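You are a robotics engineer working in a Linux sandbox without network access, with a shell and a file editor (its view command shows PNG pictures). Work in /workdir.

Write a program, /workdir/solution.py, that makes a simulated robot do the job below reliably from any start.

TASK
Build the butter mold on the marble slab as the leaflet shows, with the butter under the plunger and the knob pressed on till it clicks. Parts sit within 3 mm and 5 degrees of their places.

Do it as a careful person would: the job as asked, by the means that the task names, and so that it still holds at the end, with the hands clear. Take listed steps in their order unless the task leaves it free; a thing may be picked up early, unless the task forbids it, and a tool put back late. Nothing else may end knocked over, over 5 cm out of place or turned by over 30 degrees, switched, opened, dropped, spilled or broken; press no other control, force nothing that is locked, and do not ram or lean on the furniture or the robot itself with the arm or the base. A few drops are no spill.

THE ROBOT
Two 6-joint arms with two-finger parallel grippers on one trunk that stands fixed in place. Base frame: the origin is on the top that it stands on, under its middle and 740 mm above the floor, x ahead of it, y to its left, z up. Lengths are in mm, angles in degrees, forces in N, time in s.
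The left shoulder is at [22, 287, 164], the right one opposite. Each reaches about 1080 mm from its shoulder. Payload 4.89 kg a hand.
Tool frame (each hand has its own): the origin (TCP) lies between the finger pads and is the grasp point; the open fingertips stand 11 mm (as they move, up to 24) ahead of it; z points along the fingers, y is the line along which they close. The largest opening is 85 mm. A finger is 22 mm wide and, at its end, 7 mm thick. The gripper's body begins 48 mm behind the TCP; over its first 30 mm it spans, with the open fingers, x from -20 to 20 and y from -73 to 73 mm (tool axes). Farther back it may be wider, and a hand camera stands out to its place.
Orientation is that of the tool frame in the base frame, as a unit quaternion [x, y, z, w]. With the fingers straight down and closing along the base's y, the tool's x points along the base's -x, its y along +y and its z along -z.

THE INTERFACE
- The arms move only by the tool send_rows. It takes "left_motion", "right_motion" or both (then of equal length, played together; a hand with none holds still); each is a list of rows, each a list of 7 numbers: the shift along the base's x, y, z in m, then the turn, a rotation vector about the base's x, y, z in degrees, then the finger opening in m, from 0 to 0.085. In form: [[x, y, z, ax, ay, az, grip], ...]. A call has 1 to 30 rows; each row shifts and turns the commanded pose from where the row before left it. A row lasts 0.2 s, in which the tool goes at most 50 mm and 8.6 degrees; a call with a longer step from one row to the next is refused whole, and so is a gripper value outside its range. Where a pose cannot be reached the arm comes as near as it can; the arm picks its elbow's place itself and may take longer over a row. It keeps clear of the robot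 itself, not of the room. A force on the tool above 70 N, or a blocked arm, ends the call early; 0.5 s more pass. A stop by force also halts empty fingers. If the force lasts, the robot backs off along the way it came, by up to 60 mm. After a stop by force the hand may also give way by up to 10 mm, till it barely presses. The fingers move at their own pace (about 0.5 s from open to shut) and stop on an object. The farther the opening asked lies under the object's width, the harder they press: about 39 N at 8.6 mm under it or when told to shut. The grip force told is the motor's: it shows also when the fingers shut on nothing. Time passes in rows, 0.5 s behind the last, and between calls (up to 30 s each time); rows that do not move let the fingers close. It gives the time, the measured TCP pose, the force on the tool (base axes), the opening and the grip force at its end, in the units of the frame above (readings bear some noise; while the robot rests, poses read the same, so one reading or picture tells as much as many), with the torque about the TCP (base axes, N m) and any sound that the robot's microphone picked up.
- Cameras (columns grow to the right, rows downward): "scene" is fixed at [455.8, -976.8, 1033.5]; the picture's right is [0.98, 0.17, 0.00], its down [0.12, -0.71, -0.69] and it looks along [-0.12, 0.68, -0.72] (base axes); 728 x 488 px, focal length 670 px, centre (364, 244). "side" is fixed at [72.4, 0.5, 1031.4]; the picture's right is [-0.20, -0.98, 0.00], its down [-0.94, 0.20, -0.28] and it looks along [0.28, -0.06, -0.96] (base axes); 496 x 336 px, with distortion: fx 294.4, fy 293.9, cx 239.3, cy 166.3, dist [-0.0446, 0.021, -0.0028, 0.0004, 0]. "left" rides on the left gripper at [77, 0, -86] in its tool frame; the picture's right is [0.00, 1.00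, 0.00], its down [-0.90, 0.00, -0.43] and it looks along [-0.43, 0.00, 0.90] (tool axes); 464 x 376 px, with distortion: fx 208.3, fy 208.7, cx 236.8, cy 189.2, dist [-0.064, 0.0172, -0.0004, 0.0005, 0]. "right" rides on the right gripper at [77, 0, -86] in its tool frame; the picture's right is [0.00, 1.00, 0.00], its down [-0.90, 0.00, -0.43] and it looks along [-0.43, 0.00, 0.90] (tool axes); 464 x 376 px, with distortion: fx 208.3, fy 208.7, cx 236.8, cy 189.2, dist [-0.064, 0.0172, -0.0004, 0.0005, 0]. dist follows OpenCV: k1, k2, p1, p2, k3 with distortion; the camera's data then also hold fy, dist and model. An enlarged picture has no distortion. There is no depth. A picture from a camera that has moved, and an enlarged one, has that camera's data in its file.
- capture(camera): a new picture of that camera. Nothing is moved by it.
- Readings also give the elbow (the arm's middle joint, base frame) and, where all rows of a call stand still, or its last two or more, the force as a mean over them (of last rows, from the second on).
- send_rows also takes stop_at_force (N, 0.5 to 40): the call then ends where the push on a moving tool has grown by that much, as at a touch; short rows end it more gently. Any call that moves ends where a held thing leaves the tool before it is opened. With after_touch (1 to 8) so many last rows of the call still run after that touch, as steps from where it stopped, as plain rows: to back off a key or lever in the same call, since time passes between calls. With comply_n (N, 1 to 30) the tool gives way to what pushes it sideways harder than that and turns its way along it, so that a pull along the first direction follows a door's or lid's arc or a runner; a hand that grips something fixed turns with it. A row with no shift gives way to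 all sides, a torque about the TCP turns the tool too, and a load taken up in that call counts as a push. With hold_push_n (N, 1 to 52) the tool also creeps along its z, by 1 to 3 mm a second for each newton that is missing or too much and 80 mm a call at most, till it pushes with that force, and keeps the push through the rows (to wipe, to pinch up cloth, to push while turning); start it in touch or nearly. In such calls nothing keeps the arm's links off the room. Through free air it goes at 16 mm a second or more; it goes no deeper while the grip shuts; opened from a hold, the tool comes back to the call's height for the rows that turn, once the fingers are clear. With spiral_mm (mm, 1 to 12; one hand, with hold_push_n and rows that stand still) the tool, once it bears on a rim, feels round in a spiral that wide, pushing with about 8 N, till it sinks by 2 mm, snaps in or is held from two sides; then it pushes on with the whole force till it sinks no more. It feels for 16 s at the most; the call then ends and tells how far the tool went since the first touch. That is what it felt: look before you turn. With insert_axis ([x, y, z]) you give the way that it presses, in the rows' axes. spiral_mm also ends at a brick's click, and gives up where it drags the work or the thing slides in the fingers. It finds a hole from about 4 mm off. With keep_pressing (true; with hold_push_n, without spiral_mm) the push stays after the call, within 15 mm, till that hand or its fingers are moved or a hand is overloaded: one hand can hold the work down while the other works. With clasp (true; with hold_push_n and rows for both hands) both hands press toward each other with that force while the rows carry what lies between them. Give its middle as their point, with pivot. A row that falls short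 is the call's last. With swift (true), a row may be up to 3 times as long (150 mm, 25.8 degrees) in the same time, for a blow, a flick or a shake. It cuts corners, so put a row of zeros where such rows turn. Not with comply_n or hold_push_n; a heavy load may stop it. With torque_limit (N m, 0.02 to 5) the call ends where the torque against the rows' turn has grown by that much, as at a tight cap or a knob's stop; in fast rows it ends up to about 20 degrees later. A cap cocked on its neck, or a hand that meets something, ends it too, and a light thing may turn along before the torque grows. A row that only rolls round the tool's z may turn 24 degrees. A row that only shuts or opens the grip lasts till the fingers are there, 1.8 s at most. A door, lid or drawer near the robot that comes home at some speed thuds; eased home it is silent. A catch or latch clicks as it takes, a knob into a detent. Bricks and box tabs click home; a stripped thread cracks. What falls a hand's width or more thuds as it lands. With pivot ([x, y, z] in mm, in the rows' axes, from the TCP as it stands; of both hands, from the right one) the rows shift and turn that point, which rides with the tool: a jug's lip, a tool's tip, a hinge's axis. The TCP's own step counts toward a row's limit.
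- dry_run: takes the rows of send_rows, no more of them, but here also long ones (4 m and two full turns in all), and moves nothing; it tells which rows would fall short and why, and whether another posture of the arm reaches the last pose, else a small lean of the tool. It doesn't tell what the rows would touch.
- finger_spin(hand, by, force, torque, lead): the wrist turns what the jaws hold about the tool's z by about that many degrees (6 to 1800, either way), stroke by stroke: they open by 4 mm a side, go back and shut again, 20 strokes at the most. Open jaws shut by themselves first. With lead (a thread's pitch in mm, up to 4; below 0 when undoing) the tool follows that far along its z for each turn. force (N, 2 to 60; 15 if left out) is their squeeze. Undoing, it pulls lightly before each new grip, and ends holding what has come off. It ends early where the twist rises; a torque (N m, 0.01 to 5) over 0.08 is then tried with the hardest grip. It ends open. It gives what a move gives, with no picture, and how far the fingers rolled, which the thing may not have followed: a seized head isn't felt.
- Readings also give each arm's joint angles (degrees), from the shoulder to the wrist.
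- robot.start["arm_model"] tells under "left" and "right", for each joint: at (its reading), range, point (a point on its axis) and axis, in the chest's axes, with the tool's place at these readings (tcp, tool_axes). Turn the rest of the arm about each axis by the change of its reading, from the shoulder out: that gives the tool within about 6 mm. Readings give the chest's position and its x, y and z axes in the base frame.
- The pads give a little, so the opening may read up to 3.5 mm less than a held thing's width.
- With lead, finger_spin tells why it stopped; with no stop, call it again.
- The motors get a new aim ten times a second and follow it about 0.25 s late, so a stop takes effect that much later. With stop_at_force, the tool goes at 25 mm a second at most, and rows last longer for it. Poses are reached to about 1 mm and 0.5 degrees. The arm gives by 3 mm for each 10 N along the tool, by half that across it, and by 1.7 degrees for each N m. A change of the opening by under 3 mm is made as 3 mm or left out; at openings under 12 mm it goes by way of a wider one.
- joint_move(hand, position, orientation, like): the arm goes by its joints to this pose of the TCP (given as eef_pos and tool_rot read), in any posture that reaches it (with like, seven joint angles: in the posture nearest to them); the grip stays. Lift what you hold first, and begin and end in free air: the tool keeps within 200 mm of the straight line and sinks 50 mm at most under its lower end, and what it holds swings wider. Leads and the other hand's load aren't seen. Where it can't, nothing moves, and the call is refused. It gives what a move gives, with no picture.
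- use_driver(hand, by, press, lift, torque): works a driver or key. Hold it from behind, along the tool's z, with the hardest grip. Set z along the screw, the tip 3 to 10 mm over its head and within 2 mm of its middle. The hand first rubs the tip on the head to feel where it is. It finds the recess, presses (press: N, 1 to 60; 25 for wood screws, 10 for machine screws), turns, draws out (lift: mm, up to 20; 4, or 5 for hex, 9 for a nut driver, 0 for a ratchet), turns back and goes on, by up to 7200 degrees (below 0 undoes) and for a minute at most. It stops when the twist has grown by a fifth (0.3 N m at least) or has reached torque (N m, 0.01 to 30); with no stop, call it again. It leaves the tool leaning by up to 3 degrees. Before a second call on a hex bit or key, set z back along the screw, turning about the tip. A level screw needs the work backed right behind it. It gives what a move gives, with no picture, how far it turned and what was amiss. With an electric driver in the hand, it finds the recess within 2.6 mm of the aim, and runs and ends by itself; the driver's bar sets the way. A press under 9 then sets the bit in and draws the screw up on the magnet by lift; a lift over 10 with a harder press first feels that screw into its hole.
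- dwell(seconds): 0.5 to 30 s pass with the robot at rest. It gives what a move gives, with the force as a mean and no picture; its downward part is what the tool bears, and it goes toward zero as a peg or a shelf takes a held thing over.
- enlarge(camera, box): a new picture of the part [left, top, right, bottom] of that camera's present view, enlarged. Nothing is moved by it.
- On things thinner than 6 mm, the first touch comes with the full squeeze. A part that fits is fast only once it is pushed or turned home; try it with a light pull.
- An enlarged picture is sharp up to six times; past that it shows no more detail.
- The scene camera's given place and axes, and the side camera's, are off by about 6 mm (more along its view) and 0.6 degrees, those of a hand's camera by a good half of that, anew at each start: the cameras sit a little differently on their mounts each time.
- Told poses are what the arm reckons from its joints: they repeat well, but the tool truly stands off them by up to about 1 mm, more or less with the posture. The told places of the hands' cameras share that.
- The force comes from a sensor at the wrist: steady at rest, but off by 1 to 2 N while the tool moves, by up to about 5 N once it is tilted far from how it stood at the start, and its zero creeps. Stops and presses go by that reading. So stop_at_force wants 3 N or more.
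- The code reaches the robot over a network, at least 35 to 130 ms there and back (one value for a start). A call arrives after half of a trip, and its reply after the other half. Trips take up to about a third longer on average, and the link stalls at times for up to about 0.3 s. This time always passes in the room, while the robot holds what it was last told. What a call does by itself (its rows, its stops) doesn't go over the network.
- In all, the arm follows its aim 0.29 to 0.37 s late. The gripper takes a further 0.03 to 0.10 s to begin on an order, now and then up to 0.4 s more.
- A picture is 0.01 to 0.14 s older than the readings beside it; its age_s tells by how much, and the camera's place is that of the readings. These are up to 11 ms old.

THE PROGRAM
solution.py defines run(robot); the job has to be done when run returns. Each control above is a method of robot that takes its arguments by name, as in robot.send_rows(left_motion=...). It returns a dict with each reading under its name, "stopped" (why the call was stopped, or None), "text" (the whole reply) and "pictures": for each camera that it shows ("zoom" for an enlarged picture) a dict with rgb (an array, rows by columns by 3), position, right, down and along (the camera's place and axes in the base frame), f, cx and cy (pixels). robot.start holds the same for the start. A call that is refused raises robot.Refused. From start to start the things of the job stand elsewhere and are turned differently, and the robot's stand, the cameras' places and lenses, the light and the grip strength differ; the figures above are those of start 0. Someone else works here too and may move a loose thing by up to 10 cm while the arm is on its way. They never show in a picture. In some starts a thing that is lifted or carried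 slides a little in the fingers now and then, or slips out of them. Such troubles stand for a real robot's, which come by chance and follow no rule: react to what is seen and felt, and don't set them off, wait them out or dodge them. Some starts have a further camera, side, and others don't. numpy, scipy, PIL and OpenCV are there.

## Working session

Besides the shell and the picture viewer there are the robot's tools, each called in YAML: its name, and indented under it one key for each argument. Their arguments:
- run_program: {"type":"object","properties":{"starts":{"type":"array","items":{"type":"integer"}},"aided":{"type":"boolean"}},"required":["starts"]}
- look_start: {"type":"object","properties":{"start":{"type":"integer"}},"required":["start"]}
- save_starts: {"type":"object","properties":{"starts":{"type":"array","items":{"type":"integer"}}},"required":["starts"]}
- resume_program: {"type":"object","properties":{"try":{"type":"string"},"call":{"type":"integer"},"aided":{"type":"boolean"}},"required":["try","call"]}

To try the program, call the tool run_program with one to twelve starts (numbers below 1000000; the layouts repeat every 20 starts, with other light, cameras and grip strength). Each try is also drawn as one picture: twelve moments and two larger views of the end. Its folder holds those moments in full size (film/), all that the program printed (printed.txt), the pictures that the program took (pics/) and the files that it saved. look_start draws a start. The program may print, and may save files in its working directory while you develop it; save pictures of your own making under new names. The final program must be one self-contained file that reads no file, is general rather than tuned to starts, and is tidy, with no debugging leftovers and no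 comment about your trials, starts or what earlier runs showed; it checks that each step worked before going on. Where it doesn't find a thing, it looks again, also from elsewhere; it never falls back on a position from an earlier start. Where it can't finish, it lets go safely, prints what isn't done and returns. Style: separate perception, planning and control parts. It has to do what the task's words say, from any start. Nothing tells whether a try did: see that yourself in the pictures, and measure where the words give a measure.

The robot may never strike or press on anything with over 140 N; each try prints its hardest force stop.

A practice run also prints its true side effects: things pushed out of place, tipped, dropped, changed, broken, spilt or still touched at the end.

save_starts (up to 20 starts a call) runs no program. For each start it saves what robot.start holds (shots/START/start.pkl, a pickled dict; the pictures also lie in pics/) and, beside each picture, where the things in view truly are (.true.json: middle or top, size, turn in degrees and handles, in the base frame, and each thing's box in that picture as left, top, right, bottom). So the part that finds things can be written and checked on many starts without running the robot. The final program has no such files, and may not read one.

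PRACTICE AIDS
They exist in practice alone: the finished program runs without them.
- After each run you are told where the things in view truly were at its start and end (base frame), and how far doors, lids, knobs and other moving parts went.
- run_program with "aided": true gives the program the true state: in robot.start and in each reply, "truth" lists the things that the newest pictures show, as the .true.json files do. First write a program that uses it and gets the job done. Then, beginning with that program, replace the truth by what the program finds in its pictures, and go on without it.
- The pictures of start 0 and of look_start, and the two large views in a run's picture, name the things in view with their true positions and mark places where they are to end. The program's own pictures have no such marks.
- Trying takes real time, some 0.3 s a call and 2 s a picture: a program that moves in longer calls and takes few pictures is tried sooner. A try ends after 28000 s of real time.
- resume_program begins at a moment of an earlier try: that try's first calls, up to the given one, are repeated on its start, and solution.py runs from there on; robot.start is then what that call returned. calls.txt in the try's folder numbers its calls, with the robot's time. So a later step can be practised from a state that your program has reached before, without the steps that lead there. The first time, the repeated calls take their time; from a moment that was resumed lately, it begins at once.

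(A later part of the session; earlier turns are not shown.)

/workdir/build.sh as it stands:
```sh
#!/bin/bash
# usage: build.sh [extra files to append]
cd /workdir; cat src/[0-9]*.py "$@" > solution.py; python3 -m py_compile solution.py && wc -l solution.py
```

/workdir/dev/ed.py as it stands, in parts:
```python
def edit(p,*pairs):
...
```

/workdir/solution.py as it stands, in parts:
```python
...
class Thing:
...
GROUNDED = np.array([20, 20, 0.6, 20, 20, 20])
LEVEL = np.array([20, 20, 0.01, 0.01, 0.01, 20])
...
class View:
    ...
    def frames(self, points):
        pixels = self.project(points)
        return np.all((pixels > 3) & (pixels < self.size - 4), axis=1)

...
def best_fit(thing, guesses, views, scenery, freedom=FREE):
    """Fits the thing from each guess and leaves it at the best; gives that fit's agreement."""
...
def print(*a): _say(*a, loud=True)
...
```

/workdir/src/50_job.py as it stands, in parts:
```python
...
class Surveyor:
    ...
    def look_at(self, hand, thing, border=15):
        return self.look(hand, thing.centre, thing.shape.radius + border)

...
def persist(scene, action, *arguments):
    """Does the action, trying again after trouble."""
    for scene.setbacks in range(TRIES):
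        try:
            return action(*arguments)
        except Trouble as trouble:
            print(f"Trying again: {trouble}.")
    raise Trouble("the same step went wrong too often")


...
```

run_program:
  starts: [5000,5484,6131,1504,7012,7113,7214,7315,7416,7517,7618,7719]

```text
start 5000: the program ran to its end; ended at 765 s after 332 calls; force stops 0; side effects: none; picture: runs/059_start5000/film.png
truly, at the start (base frame, mm): marble slab middle [317.0, -57.0, 14.0], turned -92.0 degrees; long mold board middle [437.0, 214.0, 38.0], turned -93.0 degrees; short mold board middle [383.0, 217.0, 42.0], turned -93.0 degrees; long mold board middle [329.0, 220.0, 38.0], turned -93.0 degrees; short mold board middle [275.0, 223.0, 42.0], turned -93.0 degrees; cold butter block middle [420.0, -265.0, 23.0], turned 19.0 degrees; butter plunger middle [449.0, -412.0, 39.0], turned 28.0 degrees; mold yoke middle [208.0, -354.0, 13.0], turned 122.0 degrees; plunger knob middle [322.0, -252.0, 26.0], turned -88.0 degrees; notebook middle [581.0, -550.0, 7.0], turned -86.0 degrees; butter mold leaflet middle [597.0, -40.0, 133.0], turned -90.0 degrees; green rack board middle [356.0, 219.0, 10.0], turned -93.0 degrees; ball of twine middle [626.0, 510.0, 35.0], turned -160.0 degrees; green parts board middle [326.0, -297.0, 9.0], turned -88.0 degrees
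truly, at the end (base frame, mm): marble slab middle [317.0, -57.0, 14.0], turned -92.0 degrees; long mold board middle [285.0, -57.0, 50.0], turned -92.0 degrees; short mold board middle [318.0, -8.0, 62.0], turned -2.0 degrees; long mold board middle [349.0, -59.0, 50.0], turned -92.0 degrees; short mold board middle [315.0, -108.0, 62.0], turned -2.0 degrees; cold butter block middle [317.0, -58.0, 43.0], turned 88.0 degrees; butter plunger middle [316.0, -57.0, 92.0], turned 88.0 degrees; mold yoke middle [316.0, -57.0, 86.0], turned -92.0 degrees; plunger knob middle [316.0, -57.0, 133.0], turned -60.0 degrees; green parts board middle [326.0, -297.0, 9.0], turned -88.0 degrees; green rack board middle [356.0, 219.0, 10.0], turned -93.0 degrees; butter mold leaflet middle [597.0, -40.0, 133.0], turned -90.0 degrees
[250   564] Trying again: the right hand was stopped on its way.
[250   564] Trying again: the yoke slipped out of the fingers.
[332   765] The butter mold is built.
[332   765] END built 8

start 5484: the program ran to its end; ended at 734 s after 333 calls; force stops 0; side effects: none; picture: runs/059_start5484/film.png
truly, at the start (base frame, mm): marble slab middle [259.0, 60.0, 14.0], turned -94.0 degrees; long mold board middle [368.0, 332.0, 38.0], turned -92.0 degrees; short mold board middle [314.0, 334.0, 42.0], turned -92.0 degrees; long mold board middle [260.0, 335.0, 38.0], turned -92.0 degrees; short mold board middle [206.0, 337.0, 42.0], turned -92.0 degrees; cold butter block middle [359.0, -193.0, 23.0], turned 56.0 degrees; butter plunger middle [393.0, -291.0, 42.0], turned -2.0 degrees; mold yoke middle [195.0, -170.0, 22.0], turned -13.0 degrees; plunger knob middle [257.0, -69.0, 17.0], turned -41.0 degrees; butter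 mold leaflet middle [545.0, 30.0, 133.0], turned -86.0 degrees; ball of twine middle [576.0, 610.0, 35.0], turned -160.0 degrees; green rack board middle [287.0, 334.0, 10.0], turned -92.0 degrees; green parts board middle [303.0, -194.0, 9.0], turned -88.0 degrees
truly, at the end (base frame, mm): marble slab middle [259.0, 60.0, 14.0], turned -94.0 degrees; long mold board middle [226.0, 62.0, 50.0], turned 86.0 degrees; short mold board middle [262.0, 110.0, 62.0], turned 176.0 degrees; long mold board middle [291.0, 57.0, 50.0], turned 86.0 degrees; short mold board middle [255.0, 10.0, 62.0], turned -4.0 degrees; cold butter block middle [259.0, 59.0, 43.0], turned 86.0 degrees; butter plunger middle [257.0, 61.0, 92.0], turned 86.0 degrees; mold yoke middle [258.0, 60.0, 86.0], turned -94.0 degrees; plunger knob middle [257.0, 61.0, 133.0], turned -123.0 degrees; green rack board middle [287.0, 334.0, 10.0], turned -92.0 degrees; green parts board middle [303.0, -194.0, 9.0], turned -88.0 degrees
[333   734] The butter mold is built.
[333   734] END built 8

start 6131: the program ran to its end; ended at 754 s after 325 calls; force stops 0; side effects: none; picture: runs/059_start6131/film.png
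truly, at the start (base frame, mm): marble slab middle [342.0, 41.0, 14.0], turned -87.0 degrees; long mold board middle [441.0, 314.0, 38.0], turned -87.0 degrees; short mold board middle [387.0, 312.0, 42.0], turned -87.0 degrees; long mold board middle [333.0, 309.0, 38.0], turned -87.0 degrees; short mold board middle [279.0, 306.0, 42.0], turned -87.0 degrees; cold butter block middle [430.0, -231.0, 23.0], turned -171.0 degrees; butter plunger middle [421.0, -370.0, 40.0], turned -126.0 degrees; mold yoke middle [171.0, -230.0, 6.0], turned -48.0 degrees; plunger knob middle [339.0, -118.0, 18.0], turned -71.0 degrees; butter mold leaflet middle [603.0, -27.0, 133.0], turned -91.0 degrees; ball of twine middle [626.0, 560.0, 35.0], turned -160.0 degrees; green rack board middle [360.0, 310.0, 10.0], turned -87.0 degrees; green parts board middle [346.0, -245.0, 9.0], turned -90.0 degrees; notebook middle [581.0, -500.0, 7.0], turned -86.0 degrees
truly, at the end (base frame, mm): marble slab middle [342.0, 41.0, 14.0], turned -87.0 degrees; long mold board middle [310.0, 39.0, 50.0], turned 93.0 degrees; short mold board middle [339.0, 90.0, 62.0], turned -177.0 degrees; long mold board middle [374.0, 42.0, 50.0], turned 93.0 degrees; short mold board middle [345.0, -10.0, 62.0], turned -178.0 degrees; cold butter block middle [342.0, 40.0, 43.0], turned -87.0 degrees; butter plunger middle [342.0, 40.0, 92.0], turned -87.0 degrees; mold yoke middle [342.0, 41.0, 86.0], turned -87.0 degrees; plunger knob middle [342.0, 40.0, 133.0], turned -44.0 degrees; green parts board middle [346.0, -245.0, 9.0], turned -90.0 degrees; green rack board middle [358.0, 310.0, 10.0], turned -87.0 degrees
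[325   754] The butter mold is built.
[325   754] END built 8

start 1504: the program ran to its end; ended at 970 s after 430 calls; force stops 0; side effects: none; picture: runs/059_start1504/film.png
truly, at the start (base frame, mm): marble slab middle [259.0, 60.0, 14.0], turned -94.0 degrees; long mold board middle [368.0, 332.0, 38.0], turned -92.0 degrees; short mold board middle [314.0, 334.0, 42.0], turned -92.0 degrees; long mold board middle [260.0, 335.0, 38.0], turned -92.0 degrees; short mold board middle [206.0, 337.0, 42.0], turned -92.0 degrees; cold butter block middle [359.0, -193.0, 23.0], turned 56.0 degrees; butter plunger middle [393.0, -291.0, 42.0], turned -2.0 degrees; mold yoke middle [195.0, -170.0, 22.0], turned -13.0 degrees; plunger knob middle [257.0, -69.0, 17.0], turned -41.0 degrees; butter mold leaflet middle [545.0, 30.0, 133.0], turned -86.0 degrees; green rack board middle [287.0, 334.0, 10.0], turned -92.0 degrees; green parts board middle [303.0, -194.0, 9.0], turned -88.0 degrees; ball of twine middle [576.0, 610.0, 35.0], turned -160.0 degrees
truly, at the end (base frame, mm): marble slab middle [258.0, 60.0, 14.0], turned -94.0 degrees; long mold board middle [290.0, 58.0, 50.0], turned -94.0 degrees; short mold board middle [261.0, 110.0, 62.0], turned 176.0 degrees; long mold board middle [226.0, 62.0, 50.0], turned -94.0 degrees; short mold board middle [254.0, 10.0, 62.0], turned -3.0 degrees; cold butter block middle [258.0, 61.0, 43.0], turned 86.0 degrees; butter plunger middle [257.0, 60.0, 92.0], turned 86.0 degrees; mold yoke middle [258.0, 60.0, 86.0], turned -94.0 degrees; plunger knob middle [257.0, 60.0, 133.0], turned -121.0 degrees; green rack board middle [285.0, 334.0, 10.0], turned -92.0 degrees; green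 parts board middle [303.0, -194.0, 9.0], turned -88.0 degrees
[107   183] Trying again: the left hand was stopped on its way.
[107   183] Trying again: the long board slipped out of the fingers.
[130   248] Trying again: the long board has slid in the fingers.
[169   355] Trying again: the long board had to be slid into the clear.
[200   428] Trying again: the long board has slid in the fingers.
[338   750] Trying again: the plunger has slid in the fingers.
[430   970] The butter mold is built.
[430   970] END built 8

start 7012: the program ran to its end; ended at 736 s after 314 calls; force stops 0; side effects: none; picture: runs/059_start7012/film.png
truly, at the start (base frame, mm): marble slab middle [264.0, 76.0, 14.0], turned -85.0 degrees; long mold board middle [389.0, 303.0, 38.0], turned -91.0 degrees; short mold board middle [335.0, 304.0, 42.0], turned -91.0 degrees; long mold board middle [281.0, 305.0, 38.0], turned -91.0 degrees; short mold board middle [227.0, 307.0, 42.0], turned -91.0 degrees; cold butter block middle [370.0, -120.0, 23.0], turned -86.0 degrees; butter plunger middle [386.0, -273.0, 42.0], turned 152.0 degrees; mold yoke middle [202.0, -262.0, 14.0], turned -159.0 degrees; plunger knob middle [247.0, -99.0, 26.0], turned 55.0 degrees; butter mold leaflet middle [546.0, 85.0, 133.0], turned -89.0 degrees; green parts board middle [304.0, -179.0, 9.0], turned -86.0 degrees; green rack board middle [308.0, 305.0, 10.0], turned -91.0 degrees; ball of twine middle [576.0, 610.0, 35.0], turned -160.0 degrees; notebook middle [531.0, -450.0, 7.0], turned -86.0 degrees
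truly, at the end (base frame, mm): marble slab middle [264.0, 76.0, 14.0], turned -85.0 degrees; long mold board middle [232.0, 74.0, 50.0], turned 95.0 degrees; short mold board middle [260.0, 127.0, 62.0], turned -175.0 degrees; long mold board middle [296.0, 79.0, 50.0], turned 95.0 degrees; short mold board middle [269.0, 26.0, 62.0], turned 5.0 degrees; cold butter block middle [265.0, 76.0, 43.0], turned -86.0 degrees; butter plunger middle [265.0, 77.0, 92.0], turned -84.0 degrees; mold yoke middle [265.0, 77.0, 86.0], turned -85.0 degrees; plunger knob middle [265.0, 77.0, 133.0], turned 59.0 degrees; green rack board middle [307.0, 305.0, 10.0], turned -91.0 degrees; green parts board middle [304.0, -179.0, 9.0], turned -86.0 degrees; butter mold leaflet middle [546.0, 85.0, 133.0], turned -89.0 degrees
[314   736] The butter mold is built.
[314   736] END built 8

start 7113: the program ran to its end; ended at 765 s after 351 calls; force stops 0; side effects: none; picture: runs/059_start7113/film.png
truly, at the start (base frame, mm): marble slab middle [257.0, 45.0, 14.0], turned -77.0 degrees; long mold board middle [359.0, 347.0, 38.0], turned -85.0 degrees; short mold board middle [305.0, 343.0, 42.0], turned -85.0 degrees; long mold board middle [251.0, 338.0, 38.0], turned -85.0 degrees; short mold board middle [198.0, 334.0, 42.0], turned -85.0 degrees; cold butter block middle [401.0, -247.0, 23.0], turned 157.0 degrees; butter plunger middle [297.0, -320.0, 40.0], turned -76.0 degrees; mold yoke middle [136.0, -188.0, 11.0], turned 146.0 degrees; plunger knob middle [304.0, -189.0, 26.0], turned 29.0 degrees; butter mold leaflet middle [541.0, 35.0, 133.0], turned -93.0 degrees; green rack board middle [278.0, 340.0, 10.0], turned -85.0 degrees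; green parts board middle [296.0, -195.0, 9.0], turned -90.0 degrees; ball of twine middle [576.0, 610.0, 35.0], turned -160.0 degrees; notebook middle [531.0, -450.0, 7.0], turned -86.0 degrees
truly, at the end (base frame, mm): marble slab middle [257.0, 45.0, 14.0], turned -77.0 degrees; long mold board middle [226.0, 38.0, 50.0], turned -77.0 degrees; short mold board middle [246.0, 93.0, 62.0], turned -168.0 degrees; long mold board middle [288.0, 51.0, 50.0], turned -78.0 degrees; short mold board middle [268.0, -4.0, 62.0], turned 12.0 degrees; cold butter block middle [257.0, 45.0, 43.0], turned -77.0 degrees; butter plunger middle [258.0, 45.0, 92.0], turned -78.0 degrees; mold yoke middle [257.0, 45.0, 86.0], turned 103.0 degrees; plunger knob middle [258.0, 45.0, 133.0], turned 69.0 degrees; green rack board middle [279.0, 340.0, 10.0], turned -85.0 degrees; green parts board middle [296.0, -195.0, 9.0], turned -90.0 degrees
[ 77   146] Trying again: the long board has slid in the fingers.
[239   515] Trying again: the plunger has moved.
[242   519] gone ['plunger'] # 59
[263   560] Trying again: the plunger has slid in the fingers.
[351   766] The butter mold is built.
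[351   766] END built 8

start 7214: the program ran to its end; ended at 782 s after 325 calls; force stops 0; side effects: none; picture: runs/059_start7214/film.png
truly, at the start (base frame, mm): marble slab middle [265.0, 82.0, 14.0], turned -92.0 degrees; long mold board middle [371.0, 334.0, 38.0], turned -96.0 degrees; short mold board middle [317.0, 340.0, 42.0], turned -96.0 degrees; long mold board middle [263.0, 345.0, 38.0], turned -96.0 degrees; short mold board middle [209.0, 351.0, 42.0], turned -96.0 degrees; cold butter block middle [358.0, -147.0, 23.0], turned -86.0 degrees; butter plunger middle [371.0, -259.0, 42.0], turned -127.0 degrees; mold yoke middle [152.0, -200.0, 11.0], turned -110.0 degrees; plunger knob middle [248.0, -81.0, 18.0], turned -30.0 degrees; butter mold leaflet middle [541.0, 21.0, 133.0], turned -92.0 degrees; ball of twine middle [576.0, 610.0, 35.0], turned -160.0 degrees; green rack board middle [290.0, 343.0, 10.0], turned -96.0 degrees; green parts board middle [292.0, -206.0, 9.0], turned -86.0 degrees
truly, at the end (base frame, mm): marble slab middle [265.0, 82.0, 14.0], turned -92.0 degrees; long mold board middle [232.0, 83.0, 50.0], turned 88.0 degrees; short mold board middle [266.0, 132.0, 62.0], turned 177.0 degrees; long mold board middle [296.0, 80.0, 50.0], turned 87.0 degrees; short mold board middle [262.0, 32.0, 62.0], turned 177.0 degrees; cold butter block middle [264.0, 82.0, 43.0], turned -93.0 degrees; butter plunger middle [264.0, 83.0, 92.0], turned -93.0 degrees; mold yoke middle [264.0, 83.0, 86.0], turned -92.0 degrees; plunger knob middle [264.0, 83.0, 133.0], turned -7.0 degrees; green rack board middle [286.0, 343.0, 10.0], turned -96.0 degrees; green parts board middle [292.0, -206.0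, 9.0], turned -86.0 degrees; butter mold leaflet middle [541.0, 21.0, 133.0], turned -92.0 degrees
[325   782] The butter mold is built.
[325   782] END built 8

start 7315: the program ran to its end; ended at 740 s after 316 calls; force stops 0; side effects: none; picture: runs/059_start7315/film.png
truly, at the start (base frame, mm): marble slab middle [266.0, -35.0, 14.0], turned -101.0 degrees; long mold board middle [372.0, 220.0, 38.0], turned -87.0 degrees; short mold board middle [319.0, 217.0, 42.0], turned -87.0 degrees; long mold board middle [265.0, 214.0, 38.0], turned -87.0 degrees; short mold board middle [211.0, 211.0, 42.0], turned -87.0 degrees; cold butter block middle [366.0, -211.0, 23.0], turned 116.0 degrees; butter plunger middle [325.0, -372.0, 42.0], turned 179.0 degrees; mold yoke middle [189.0, -295.0, 22.0], turned 107.0 degrees; plunger knob middle [405.0, -329.0, 26.0], turned 12.0 degrees; butter mold leaflet middle [535.0, -27.0, 133.0], turned -88.0 degrees; green parts board middle [296.0, -295.0, 9.0], turned -90.0 degrees; notebook middle [531.0, -550.0, 7.0], turned -86.0 degrees; green rack board middle [292.0, 216.0, 10.0], turned -87.0 degrees
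truly, at the end (base frame, mm): marble slab middle [266.0, -35.0, 14.0], turned -101.0 degrees; long mold board middle [235.0, -30.0, 50.0], turned -101.0 degrees; short mold board middle [275.0, 14.0, 62.0], turned -11.0 degrees; long mold board middle [297.0, -42.0, 50.0], turned -101.0 degrees; short mold board middle [257.0, -85.0, 62.0], turned -11.0 degrees; cold butter block middle [266.0, -35.0, 43.0], turned -101.0 degrees; butter plunger middle [266.0, -35.0, 92.0], turned -101.0 degrees; mold yoke middle [266.0, -36.0, 86.0], turned 79.0 degrees; plunger knob middle [266.0, -35.0, 133.0], turned 62.0 degrees; green parts board middle [296.0, -295.0, 9.0], turned -90.0 degrees; green rack board middle [291.0, 216.0, 10.0], turned -87.0 degrees; butter mold leaflet middle [535.0, -27.0, 133.0], turned -88.0 degrees
[316   740] The butter mold is built.
[316   740] END built 8

start 7416: the program ran to its end; ended at 893 s after 401 calls; force stops 0; side effects: none; picture: runs/059_start7416/film.png
truly, at the start (base frame, mm): marble slab middle [259.0, 39.0, 14.0], turned -97.0 degrees; long mold board middle [368.0, 365.0, 38.0], turned -78.0 degrees; short mold board middle [315.0, 353.0, 42.0], turned -78.0 degrees; long mold board middle [263.0, 342.0, 38.0], turned -78.0 degrees; short mold board middle [210.0, 330.0, 42.0], turned -78.0 degrees; cold butter block middle [380.0, -129.0, 23.0], turned 86.0 degrees; butter plunger middle [367.0, -314.0, 42.0], turned -77.0 degrees; mold yoke middle [171.0, -243.0, 19.0], turned 168.0 degrees; plunger knob middle [270.0, -169.0, 26.0], turned -136.0 degrees; butter mold leaflet middle [541.0, 64.0, 133.0], turned -89.0 degrees; ball of twine middle [576.0, 610.0, 35.0], turned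 -160.0 degrees; green rack board middle [289.0, 348.0, 10.0], turned -78.0 degrees; green parts board middle [287.0, -220.0, 9.0], turned -83.0 degrees
truly, at the end (base frame, mm): marble slab middle [259.0, 39.0, 14.0], turned -97.0 degrees; long mold board middle [227.0, 42.0, 50.0], turned 83.0 degrees; short mold board middle [264.0, 88.0, 62.0], turned 173.0 degrees; long mold board middle [291.0, 35.0, 50.0], turned 83.0 degrees; short mold board middle [253.0, -11.0, 62.0], turned -7.0 degrees; cold butter block middle [259.0, 39.0, 43.0], turned 86.0 degrees; butter plunger middle [259.0, 40.0, 92.0], turned -97.0 degrees; mold yoke middle [259.0, 39.0, 86.0], turned -97.0 degrees; plunger knob middle [259.0, 40.0, 133.0], turned -116.0 degrees; green rack board middle [289.0, 347.0, 10.0], turned -78.0 degrees; green parts board middle [287.0, -220.0, 9.0], turned -83.0 degrees; butter mold leaflet middle [541.0, 64.0, 133.0], turned -89.0 degrees
[236   516] Trying again: the butter has slid in the fingers.
[310   688] Trying again: the plunger has slid in the fingers.
[401   893] The butter mold is built.
[401   893] END built 8

start 7517: the program ran to its end; ended at 859 s after 357 calls; force stops 0; side effects: none; picture: runs/059_start7517/film.png
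truly, at the start (base frame, mm): marble slab middle [264.0, 74.0, 14.0], turned -103.0 degrees; long mold board middle [383.0, 309.0, 38.0], turned -97.0 degrees; short mold board middle [329.0, 316.0, 42.0], turned -97.0 degrees; long mold board middle [276.0, 322.0, 38.0], turned -97.0 degrees; short mold board middle [222.0, 328.0, 42.0], turned -97.0 degrees; cold butter block middle [379.0, -183.0, 23.0], turned -12.0 degrees; butter plunger middle [336.0, -283.0, 42.0], turned 157.0 degrees; mold yoke middle [192.0, -278.0, 12.0], turned -82.0 degrees; plunger knob middle [248.0, -51.0, 18.0], turned 138.0 degrees; butter mold leaflet middle [556.0, 108.0, 133.0], turned -89.0 degrees; green rack board middle [302.0, 319.0, 10.0], turned -97.0 degrees; green parts board middle [306.0, -215.0, 9.0], turned -84.0 degrees; ball of twine middle [576.0, 610.0, 35.0], turned -160.0 degrees
truly, at the end (base frame, mm): marble slab middle [264.0, 74.0, 14.0], turned -103.0 degrees; long mold board middle [233.0, 81.0, 50.0], turned 77.0 degrees; short mold board middle [275.0, 123.0, 62.0], turned 167.0 degrees; long mold board middle [295.0, 66.0, 50.0], turned 77.0 degrees; short mold board middle [252.0, 25.0, 62.0], turned -13.0 degrees; cold butter block middle [264.0, 73.0, 43.0], turned 76.0 degrees; butter plunger middle [265.0, 75.0, 92.0], turned -103.0 degrees; mold yoke middle [264.0, 74.0, 86.0], turned 77.0 degrees; plunger knob middle [265.0, 75.0, 133.0], turned -46.0 degrees; green rack board middle [298.0, 319.0, 10.0], turned -97.0 degrees; green parts board middle [307.0, -215.0, 9.0], turned -84.0 degrees; butter mold leaflet middle [556.0, 108.0, 133.0], turned -89.0 degrees
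[242   578] gone ['plunger'] # 61
[357   859] The butter mold is built.
[357   859] END built 8

start 7618: the program ran to its end; ended at 713 s after 320 calls; force stops 0; side effects: none; picture: runs/059_start7618/film.png
truly, at the start (base frame, mm): marble slab middle [339.0, 102.0, 14.0], turned -89.0 degrees; long mold board middle [440.0, 370.0, 38.0], turned -97.0 degrees; short mold board middle [386.0, 377.0, 42.0], turned -97.0 degrees; long mold board middle [333.0, 383.0, 38.0], turned -97.0 degrees; short mold board middle [279.0, 389.0, 42.0], turned -97.0 degrees; cold butter block middle [386.0, -93.0, 23.0], turned 35.0 degrees; butter plunger middle [443.0, -248.0, 42.0], turned 118.0 degrees; mold yoke middle [254.0, -261.0, 14.0], turned -64.0 degrees; plunger knob middle [260.0, -53.0, 26.0], turned -51.0 degrees; butter mold leaflet middle [602.0, 78.0, 133.0], turned -89.0 degrees; green rack board middle [359.0, 380.0, 10.0], turned -97.0 degrees; ball of twine middle [626.0, 660.0, 35.0], turned -160.0 degrees; green parts board middle [341.0, -156.0, 9.0], turned -94.0 degrees
truly, at the end (base frame, mm): marble slab middle [339.0, 102.0, 14.0], turned -89.0 degrees; long mold board middle [307.0, 102.0, 50.0], turned 91.0 degrees; short mold board middle [338.0, 152.0, 62.0], turned -179.0 degrees; long mold board middle [371.0, 103.0, 50.0], turned 91.0 degrees; short mold board middle [339.0, 52.0, 62.0], turned 1.0 degrees; cold butter block middle [338.0, 102.0, 43.0], turned 91.0 degrees; butter plunger middle [339.0, 102.0, 92.0], turned 91.0 degrees; mold yoke middle [338.0, 102.0, 86.0], turned 91.0 degrees; plunger knob middle [339.0, 102.0, 133.0], turned -55.0 degrees; green rack board middle [358.0,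 380.0, 10.0], turned -97.0 degrees; green parts board middle [341.0, -156.0, 9.0], turned -94.0 degrees
[320   713] The butter mold is built.
[320   713] END built 8

start 7719: the program ran to its end; ended at 891 s after 397 calls; force stops 0; side effects: none; picture: runs/059_start7719/film.png
truly, at the start (base frame, mm): marble slab middle [265.0, 77.0, 14.0], turned -101.0 degrees; long mold board middle [377.0, 352.0, 38.0], turned -82.0 degrees; short mold board middle [324.0, 345.0, 42.0], turned -82.0 degrees; long mold board middle [270.0, 337.0, 38.0], turned -82.0 degrees; short mold board middle [217.0, 330.0, 42.0], turned -82.0 degrees; cold butter block middle [382.0, -133.0, 23.0], turned 85.0 degrees; butter plunger middle [384.0, -287.0, 42.0], turned 24.0 degrees; mold yoke middle [165.0, -240.0, 12.0], turned -109.0 degrees; plunger knob middle [182.0, -76.0, 18.0], turned 87.0 degrees; butter mold leaflet middle [543.0, 30.0, 133.0], turned -91.0 degrees; green rack board middle [297.0, 341.0, 10.0], turned -82.0 degrees; green parts board middle [292.0, -217.0, 9.0], turned -98.0 degrees; ball of twine middle [576.0, 610.0, 35.0], turned -160.0 degrees
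truly, at the end (base frame, mm): marble slab middle [265.0, 77.0, 14.0], turned -101.0 degrees; long mold board middle [234.0, 84.0, 50.0], turned 79.0 degrees; short mold board middle [256.0, 28.0, 62.0], turned -12.0 degrees; long mold board middle [296.0, 71.0, 50.0], turned 79.0 degrees; short mold board middle [275.0, 126.0, 62.0], turned -12.0 degrees; cold butter block middle [265.0, 78.0, 43.0], turned 79.0 degrees; butter plunger middle [266.0, 77.0, 92.0], turned 79.0 degrees; mold yoke middle [265.0, 78.0, 86.0], turned 79.0 degrees; plunger knob middle [266.0, 77.0, 133.0], turned 93.0 degrees; green rack board middle [296.0, 341.0, 10.0], turned -82.0 degrees; green parts board middle [292.0, -217.0, 9.0], turned -98.0 degrees
[147   324] Trying again: the left hand was stopped on its way.
[147   324] Trying again: the short board slipped out of the fingers.
[205   445] Trying again: the left hand was stopped on its way.
[205   445] Trying again: the short board slipped out of the fingers.
[397   891] The butter mold is built.
[397   891] END built 8
```

```bash
cd /workdir && awk -F'[][ ]+' '$2>=222 && $2<=290' runs/059_start7416/log.txt | cut -c1-150; for d in runs/059_*; do echo $d $(grep "level butter" $d/log.txt | sed 's/.*level butter//' | tr -s ' ' | tr '\n' ' '); done
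```

```text
[225   485]   fit butter 0.98 [ 380.5 -129.2   24. ] [86.2 -0.  -0.1] # 64 0.7s locate
[225   485] plan_pick ('right', 'butter', array([ 380., -129.,   47.]), 'lean', 0, 'open', 68, '', 'handovers', 0, 'seat lean', 0) 0.3s
[226   488]   fingers right 68 gap 68.0 N 0.1
[228   495]   fit butter 0.96 [ 380.3 -128.4   24. ] [86.1  0.4  0. ] # 65 0.1s confirm_unmoved
[229   499]   feel right free left [ 0.17  0.88 -0.14] F [-0.3 -0.3  0.2] 
[230   500]   fingers right 42.5 gap 45.2 N 8.4
[234   516]   fit slab 0.76 [259.2  39.4  14. ] [83. -0. -0.] # 66 0.6s confirm_slab
[236   516]   measure butter 0.94 off [  1.32   0.09 101.56   0.1    0.21  -0.08] # 67 1.1s 
[236   516] Trying again: the butter has slid in the fingers.
[239   531]   fit slab 0.62 [259.2  39.4  14. ] [83. -0. -0.] # 68 0.6s confirm_slab
[239   531]   fit slab 0.62 [258.8  40.6  14. ] [82.9 -0.  -0. ] # 69 1.4s locate
[241   531]   measure butter 0.96 off [  1.92   0.21 101.29   0.63   0.19  -0.09] # 70 0.9s 
[242   537]   feel right free left [ 0.64 -0.    0.  ] F [ 0.1 -0.2 -1.4] 
[244   537]   measure butter 0.97 off [-0.5   0.84 56.26  0.31  0.4  -0.04] # 71 0.9s 
[245   539]   feel right free left [ 0.7   0.15 -0.27] F [ 0.3  0.1 -1.2] 
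[246   543]   feel right free left [ 0.16  0.02 -0.33] F [ 0.3 -0.3 -0.9] 
[247   544]   fingers right 64.8 gap 64.8 N 0.1
[250   546]   measure butter 0.69 off [ 1.66 -2.74  0.    0.    0.    0.56] # 72 1.8s 
[255   564]   level butter [ 1.32 -0.97  0.    0.   -0.    1.3 ] 
[257   570]   fingers left 20 gap 20.0 N 0.0
[259   576]   feel left free left [0.51 0.18 0.62] F [-0.2 -0.1  0.6] 
[260   578]   feel left stop left [ 0.31  0.58 -6.68] F [-0.3  0.2  0.6] 
[262   581]   feel left free left [-0.22 -0.19 -0.6 ] F [-0.5  1.3  3.3] 
[264   583] DRAG butter [259.41  39.58  43.  ] 1 [-1.12 -1.19 -0.  ]
[268   592]   level butter [ 1.14 -1.06  0.    0.   -0.    1.86] 
[270   598]   fingers left 20 gap 20.0 N 0.1
[272   604]   feel left free left [-0.62 -0.01 -0.68] F [-0.7  0.   0.2] 
[273   607]   feel left stop left [-0.82  0.29 -6.68] F [-0.5 -0.3  0.8] 
[275   610]   feel left free left [-0.69 -0.7  -0.9 ] F [ 1.2 -0.3  2.9] 
[277   612] DRAG butter [259.88  40.09  43.  ] 1 [-1.19 -1.   -0.  ]
[281   621]   level butter [ 1.04 -1.17  0.    0.   -0.    1.93] 
[283   627]   fingers left 20 gap 19.6 N 0.1
[285   633]   feel left free left [-0.23  0.38 -0.18] F [-0.3 -0.2  0.8] 
[286   635]   feel left stop left [-0.33  0.78 -6.98] F [-0.5 -0.5  1. ] 
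[288   638]   feel left free left [ 0.22  0.01 -0.7 ] F [ 0.7 -0.3  1.7] 
[290   641] DRAG butter [258.97  39.38  43.  ] 1 [-1.28 -0.89 -0.  ]
[290   641] STATE 5 built
runs/059_start1504 [-0. 0.9 0. -0. 0. 0.25]
runs/059_start5000 [-0.7 0.2 0. 0. 0. -0.25]
runs/059_start5484 [-0.7 -0.4 0. 0. 0. -0.14]
runs/059_start6131 [-0.6 0.1 0. -0. 0. -0.18]
runs/059_start7012 [-0.3 -0.7 0. -0. -0. -0.11]
runs/059_start7113 [-0.3 0.2 0. -0. -0. 0.51]
runs/059_start7214 [ 0.4 0.3 0. 0. -0. -0.12]
runs/059_start7315 [-0.2 0.3 0. -0. -0. -0.08]
runs/059_start7416 [ 1.32 -0.97 0. 0. -0. 1.3 ] [ 1.14 -1.06 0. 0. -0. 1.86] [ 1.04 -1.17 0. 0. -0. 1.93]
runs/059_start7517 [ 1.3 -0. 0. 0. 0. -0.09] [ 1.2 0.29 0. 0. 0. -0.31]
runs/059_start7618 [-0.31 1.2 0. -0. -0. 0.58]
runs/059_start7719 [ 0.6 -0.6 0. -0. -0. 0.06]
```

View /workdir/runs/059_start7416/film.png

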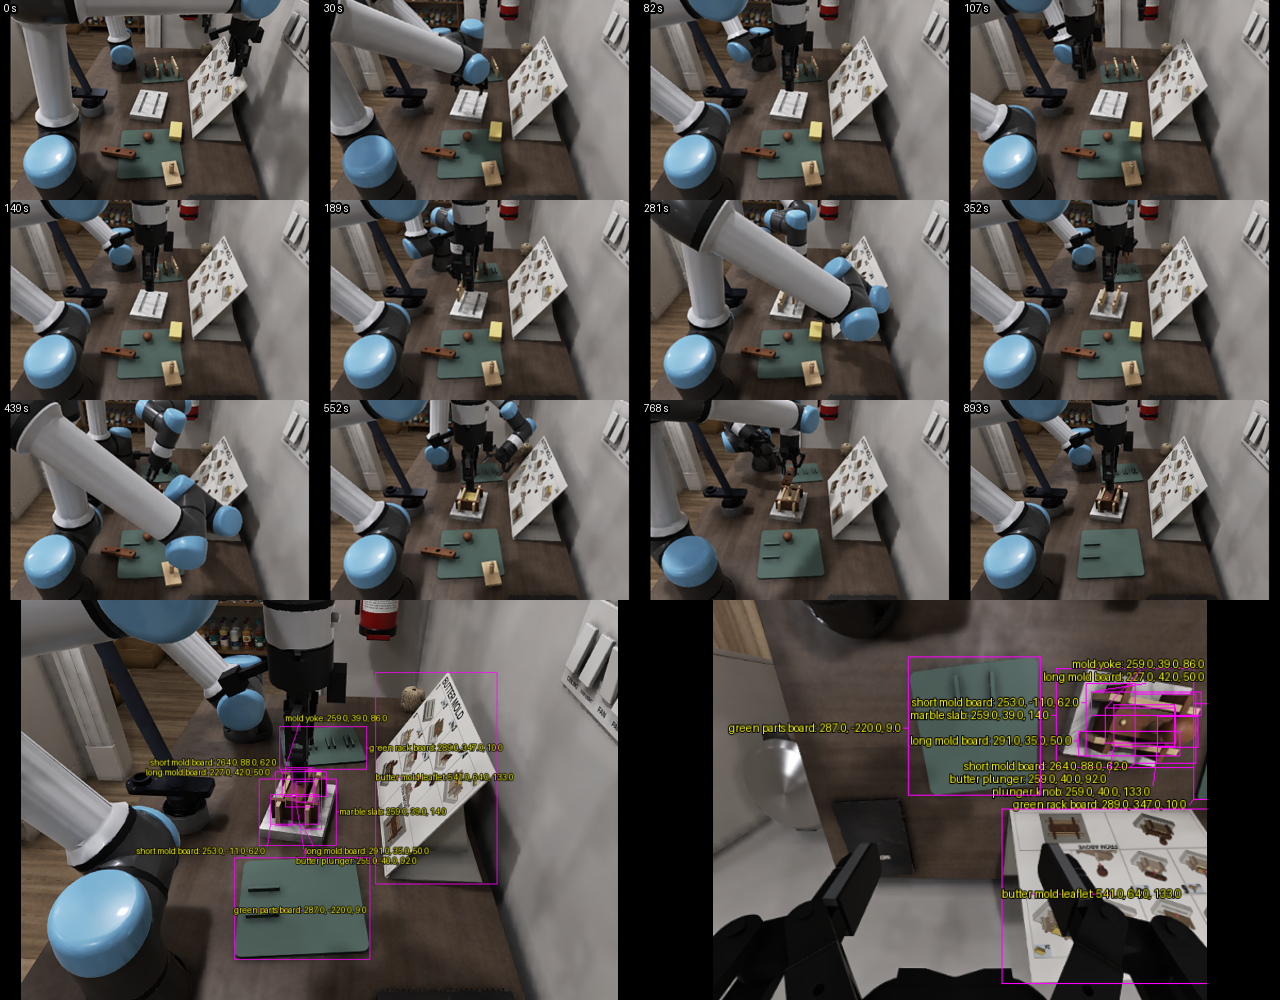

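```bash
cd /workdir && ./build.sh && awk 'length>100{print FILENAME": "FNR": "length}' solution.py; grep -n -E " +$" solution.py | head; grep -n -i -E "start [0-9]|trial|debug|pickle|open\(|imwrite|truth|aided|TODO|earlier run" solution.py; grep -n "print(" solution.py; python3 - <<'EOF'
import ast, re, collections
src = open('solution.py').read(); tree = ast.parse(src)
words = collections.Counter(re.findall(r'[A-Za-z_]\w*', src))
defs = set()
for n in ast.walk(tree):
    if isinstance(n, (ast.FunctionDef, ast.ClassDef)): defs.add(n.name)
    if isinstance(n, ast.Import): defs |= {a.asname or a.name for a in n.names}
    if isinstance(n, ast.ImportFrom): defs |= {a.asname or a.name for a in n.names}
    if isinstance(n, ast.Attribute) and isinstance(n.ctx, ast.Store): defs.add(n.attr)
for n in tree.body:
    if isinstance(n, ast.Assign):
        for t in n.targets: defs |= {x.id for x in ast.walk(t) if isinstance(x, ast.Name)}
print('defined once only:', sorted(d for d in defs if words[d] < 2))
for f in ast.walk(tree):
    if isinstance(f, ast.FunctionDef):
        st = {x.id for x in ast.walk(f) if isinstance(x, ast.Name) and isinstance(x.ctx, ast.Store)} | {a.arg for a in f.args.args}
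        ld = {x.id for x in ast.walk(f) if isinstance(x, ast.Name) and isinstance(x.ctx, ast.Load)}
        if st - ld - {'_', 'self'}: print(f.name, 'unused', st - ld - {'_', 'self'})
print('3+ blank lines:', len(re.findall(r'\n\n\n\n', src)), '| ends with', repr(src[-30:]))
EOF
grep -n -B3 -A3 "^# ====" solution.py | sed -n 1,70p | cut -c1-90
```

```text
2367 solution.py
1228:    def is_open(self, tools, margin=TRAVEL_MARGIN):
1260:        if not self.is_open(goal, PASSING_MARGIN):
1348:        if space.is_open(tools[index]):
1522:        if spaces[0].is_open(one.tool) and spaces[1].is_open(two.tool):
1923:                trial = Thing(shape, rough[0])
1924:                near = self.look_at(hand, trial, 30)
1925:                score = best_fit(trial, rough, [near], scene.things, LEVEL if fixture else GROUNDED)
1926:                found.append((score * min(1, near.frames(trial.corners).mean() / 0.8), trial.pose))
2355:            print(f"Trying again: {trouble}.")
2365:            print(f"Stopped: {trouble}.")
2367:    print(f"Not done: {'; '.join(shortcomings)}." if shortcomings else "The butter mold is built.")
defined once only: ['__str__', 'run']
3+ blank lines: 0 | ends with ' "The butter mold is built.")\n'
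26-    """A step did not go as planned; it may be tried again after a fresh look."""
27-
28-
29:# =====================================================================================
30-# Geometry
31:# =====================================================================================
32-
33-def pose(rotation=np.eye(3), position=(0, 0, 0)):
34-    matrix = np.eye(4)
--
97-ALL_TURNS = np.array([pose(matrix) for matrix in Rotation.random(3000, 0).as_matrix()])
98-
99-
100:# ====================================================================================
101-# Models
102:# ====================================================================================
103-
104-class Solid:
105-    """A convex piece of a shape."""
--
551-                @ wanted)
552-
553-
554:# ====================================================================================
555-# Perception
556:# ====================================================================================
557-
558-# Each material's brightness range, and its redness and yellowness at the brightness l
559-LEVELS = (12, 35, 80, 140, 210)
--
998-    return Thing(LEAFLET, shift(*place) @ turn("z", yaw)) if score > 0.6 else None
999-
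1000-
1001:# ===================================================================================
1002-# Planning
1003:# ===================================================================================
1004-
1005-HANDS = ("right", "left")
1006-OTHER = {"right": "left", "left": "right"}
--
1653-    return sorted(travels, key=merit, reverse=True)
1654-
1655-
1656:# ===================================================================================
1657-# Control
1658:# ===================================================================================
1659-
1660-STILL = np.zeros(6)
1661-
--
1789-        return self.robot.enlarge(camera=hand, box=[int(round(v)) for v in box])["pic
1790-
1791-
1792:# ===================================================================================
1793-# Job
1794:# ===================================================================================
1795-
1796-TRIES = 12
1797-BUTTER_SQUEEZE = 5.5        # 6 to 10 N, which holds the cold butter and leaves no de
```

```bash
cd /workdir && PYTHONPATH=dev python3 - <<'EOF'
from ed import edit
edit('src/50_job.py',
('''                trial = Thing(shape, rough[0])
                near = self.look_at(hand, trial, 30)
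                score = best_fit(trial, rough, [near], scene.things, LEVEL if fixture else GROUNDED)
                found.append((score * min(1, near.frames(trial.corners).mean() / 0.8), trial.pose))
''', '''                thing = Thing(shape, rough[0])
                near = self.look_at(hand, thing, 30)
                score = best_fit(thing, rough, [near], scene.things, LEVEL if fixture else GROUNDED)
                found.append((score * min(1, near.frames(thing.corners).mean() / 0.8), thing.pose))
'''),
('''    """Does the action, trying again after trouble."""
''', '''    """Does the action, trying again after trouble or a fit that has no solution."""
'''),
('''        except Trouble as trouble:
            print(f"Trying again: {trouble}.")
''', '''        except (Trouble, ValueError, cv2.error) as trouble:
            print(f"Trying again: {trouble}.")
'''))
EOF
./build.sh && awk 'length>100' solution.py; rm -rf src_v8; cp -r src src_v8; cp solution.py /tmp/final_solution.py; md5sum solution.py; tail -25 solution.py
```

```text
2367 solution.py
897fd3d29a85f4656b89478eca8dfc5e  solution.py
        missing = [f"the {step.name} is not in its place"
                   for step, part in itertools.zip_longest(STEPS, self.scene.built)
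                   if part is None or not self.sits(step, part)]
        return missing + ([] if self.arms.clicked else ["the knob is not pressed on"])


def persist(scene, action, *arguments):
    """Does the action, trying again after trouble or a fit that has no solution."""
    for scene.setbacks in range(TRIES):
        try:
            return action(*arguments)
        except (Trouble, ValueError, cv2.error) as trouble:
            print(f"Trying again: {trouble}.")
    raise Trouble("the same step went wrong too often")


def run(robot):
    builder = Builder(robot)
    for action in (builder.build, functools.partial(persist, builder.scene, builder.stand_clear)):
        try:
            action()
        except Trouble as trouble:
            print(f"Stopped: {trouble}.")
    shortcomings = builder.shortcomings()
    print(f"Not done: {'; '.join(shortcomings)}." if shortcomings else "The butter mold is built.")
```

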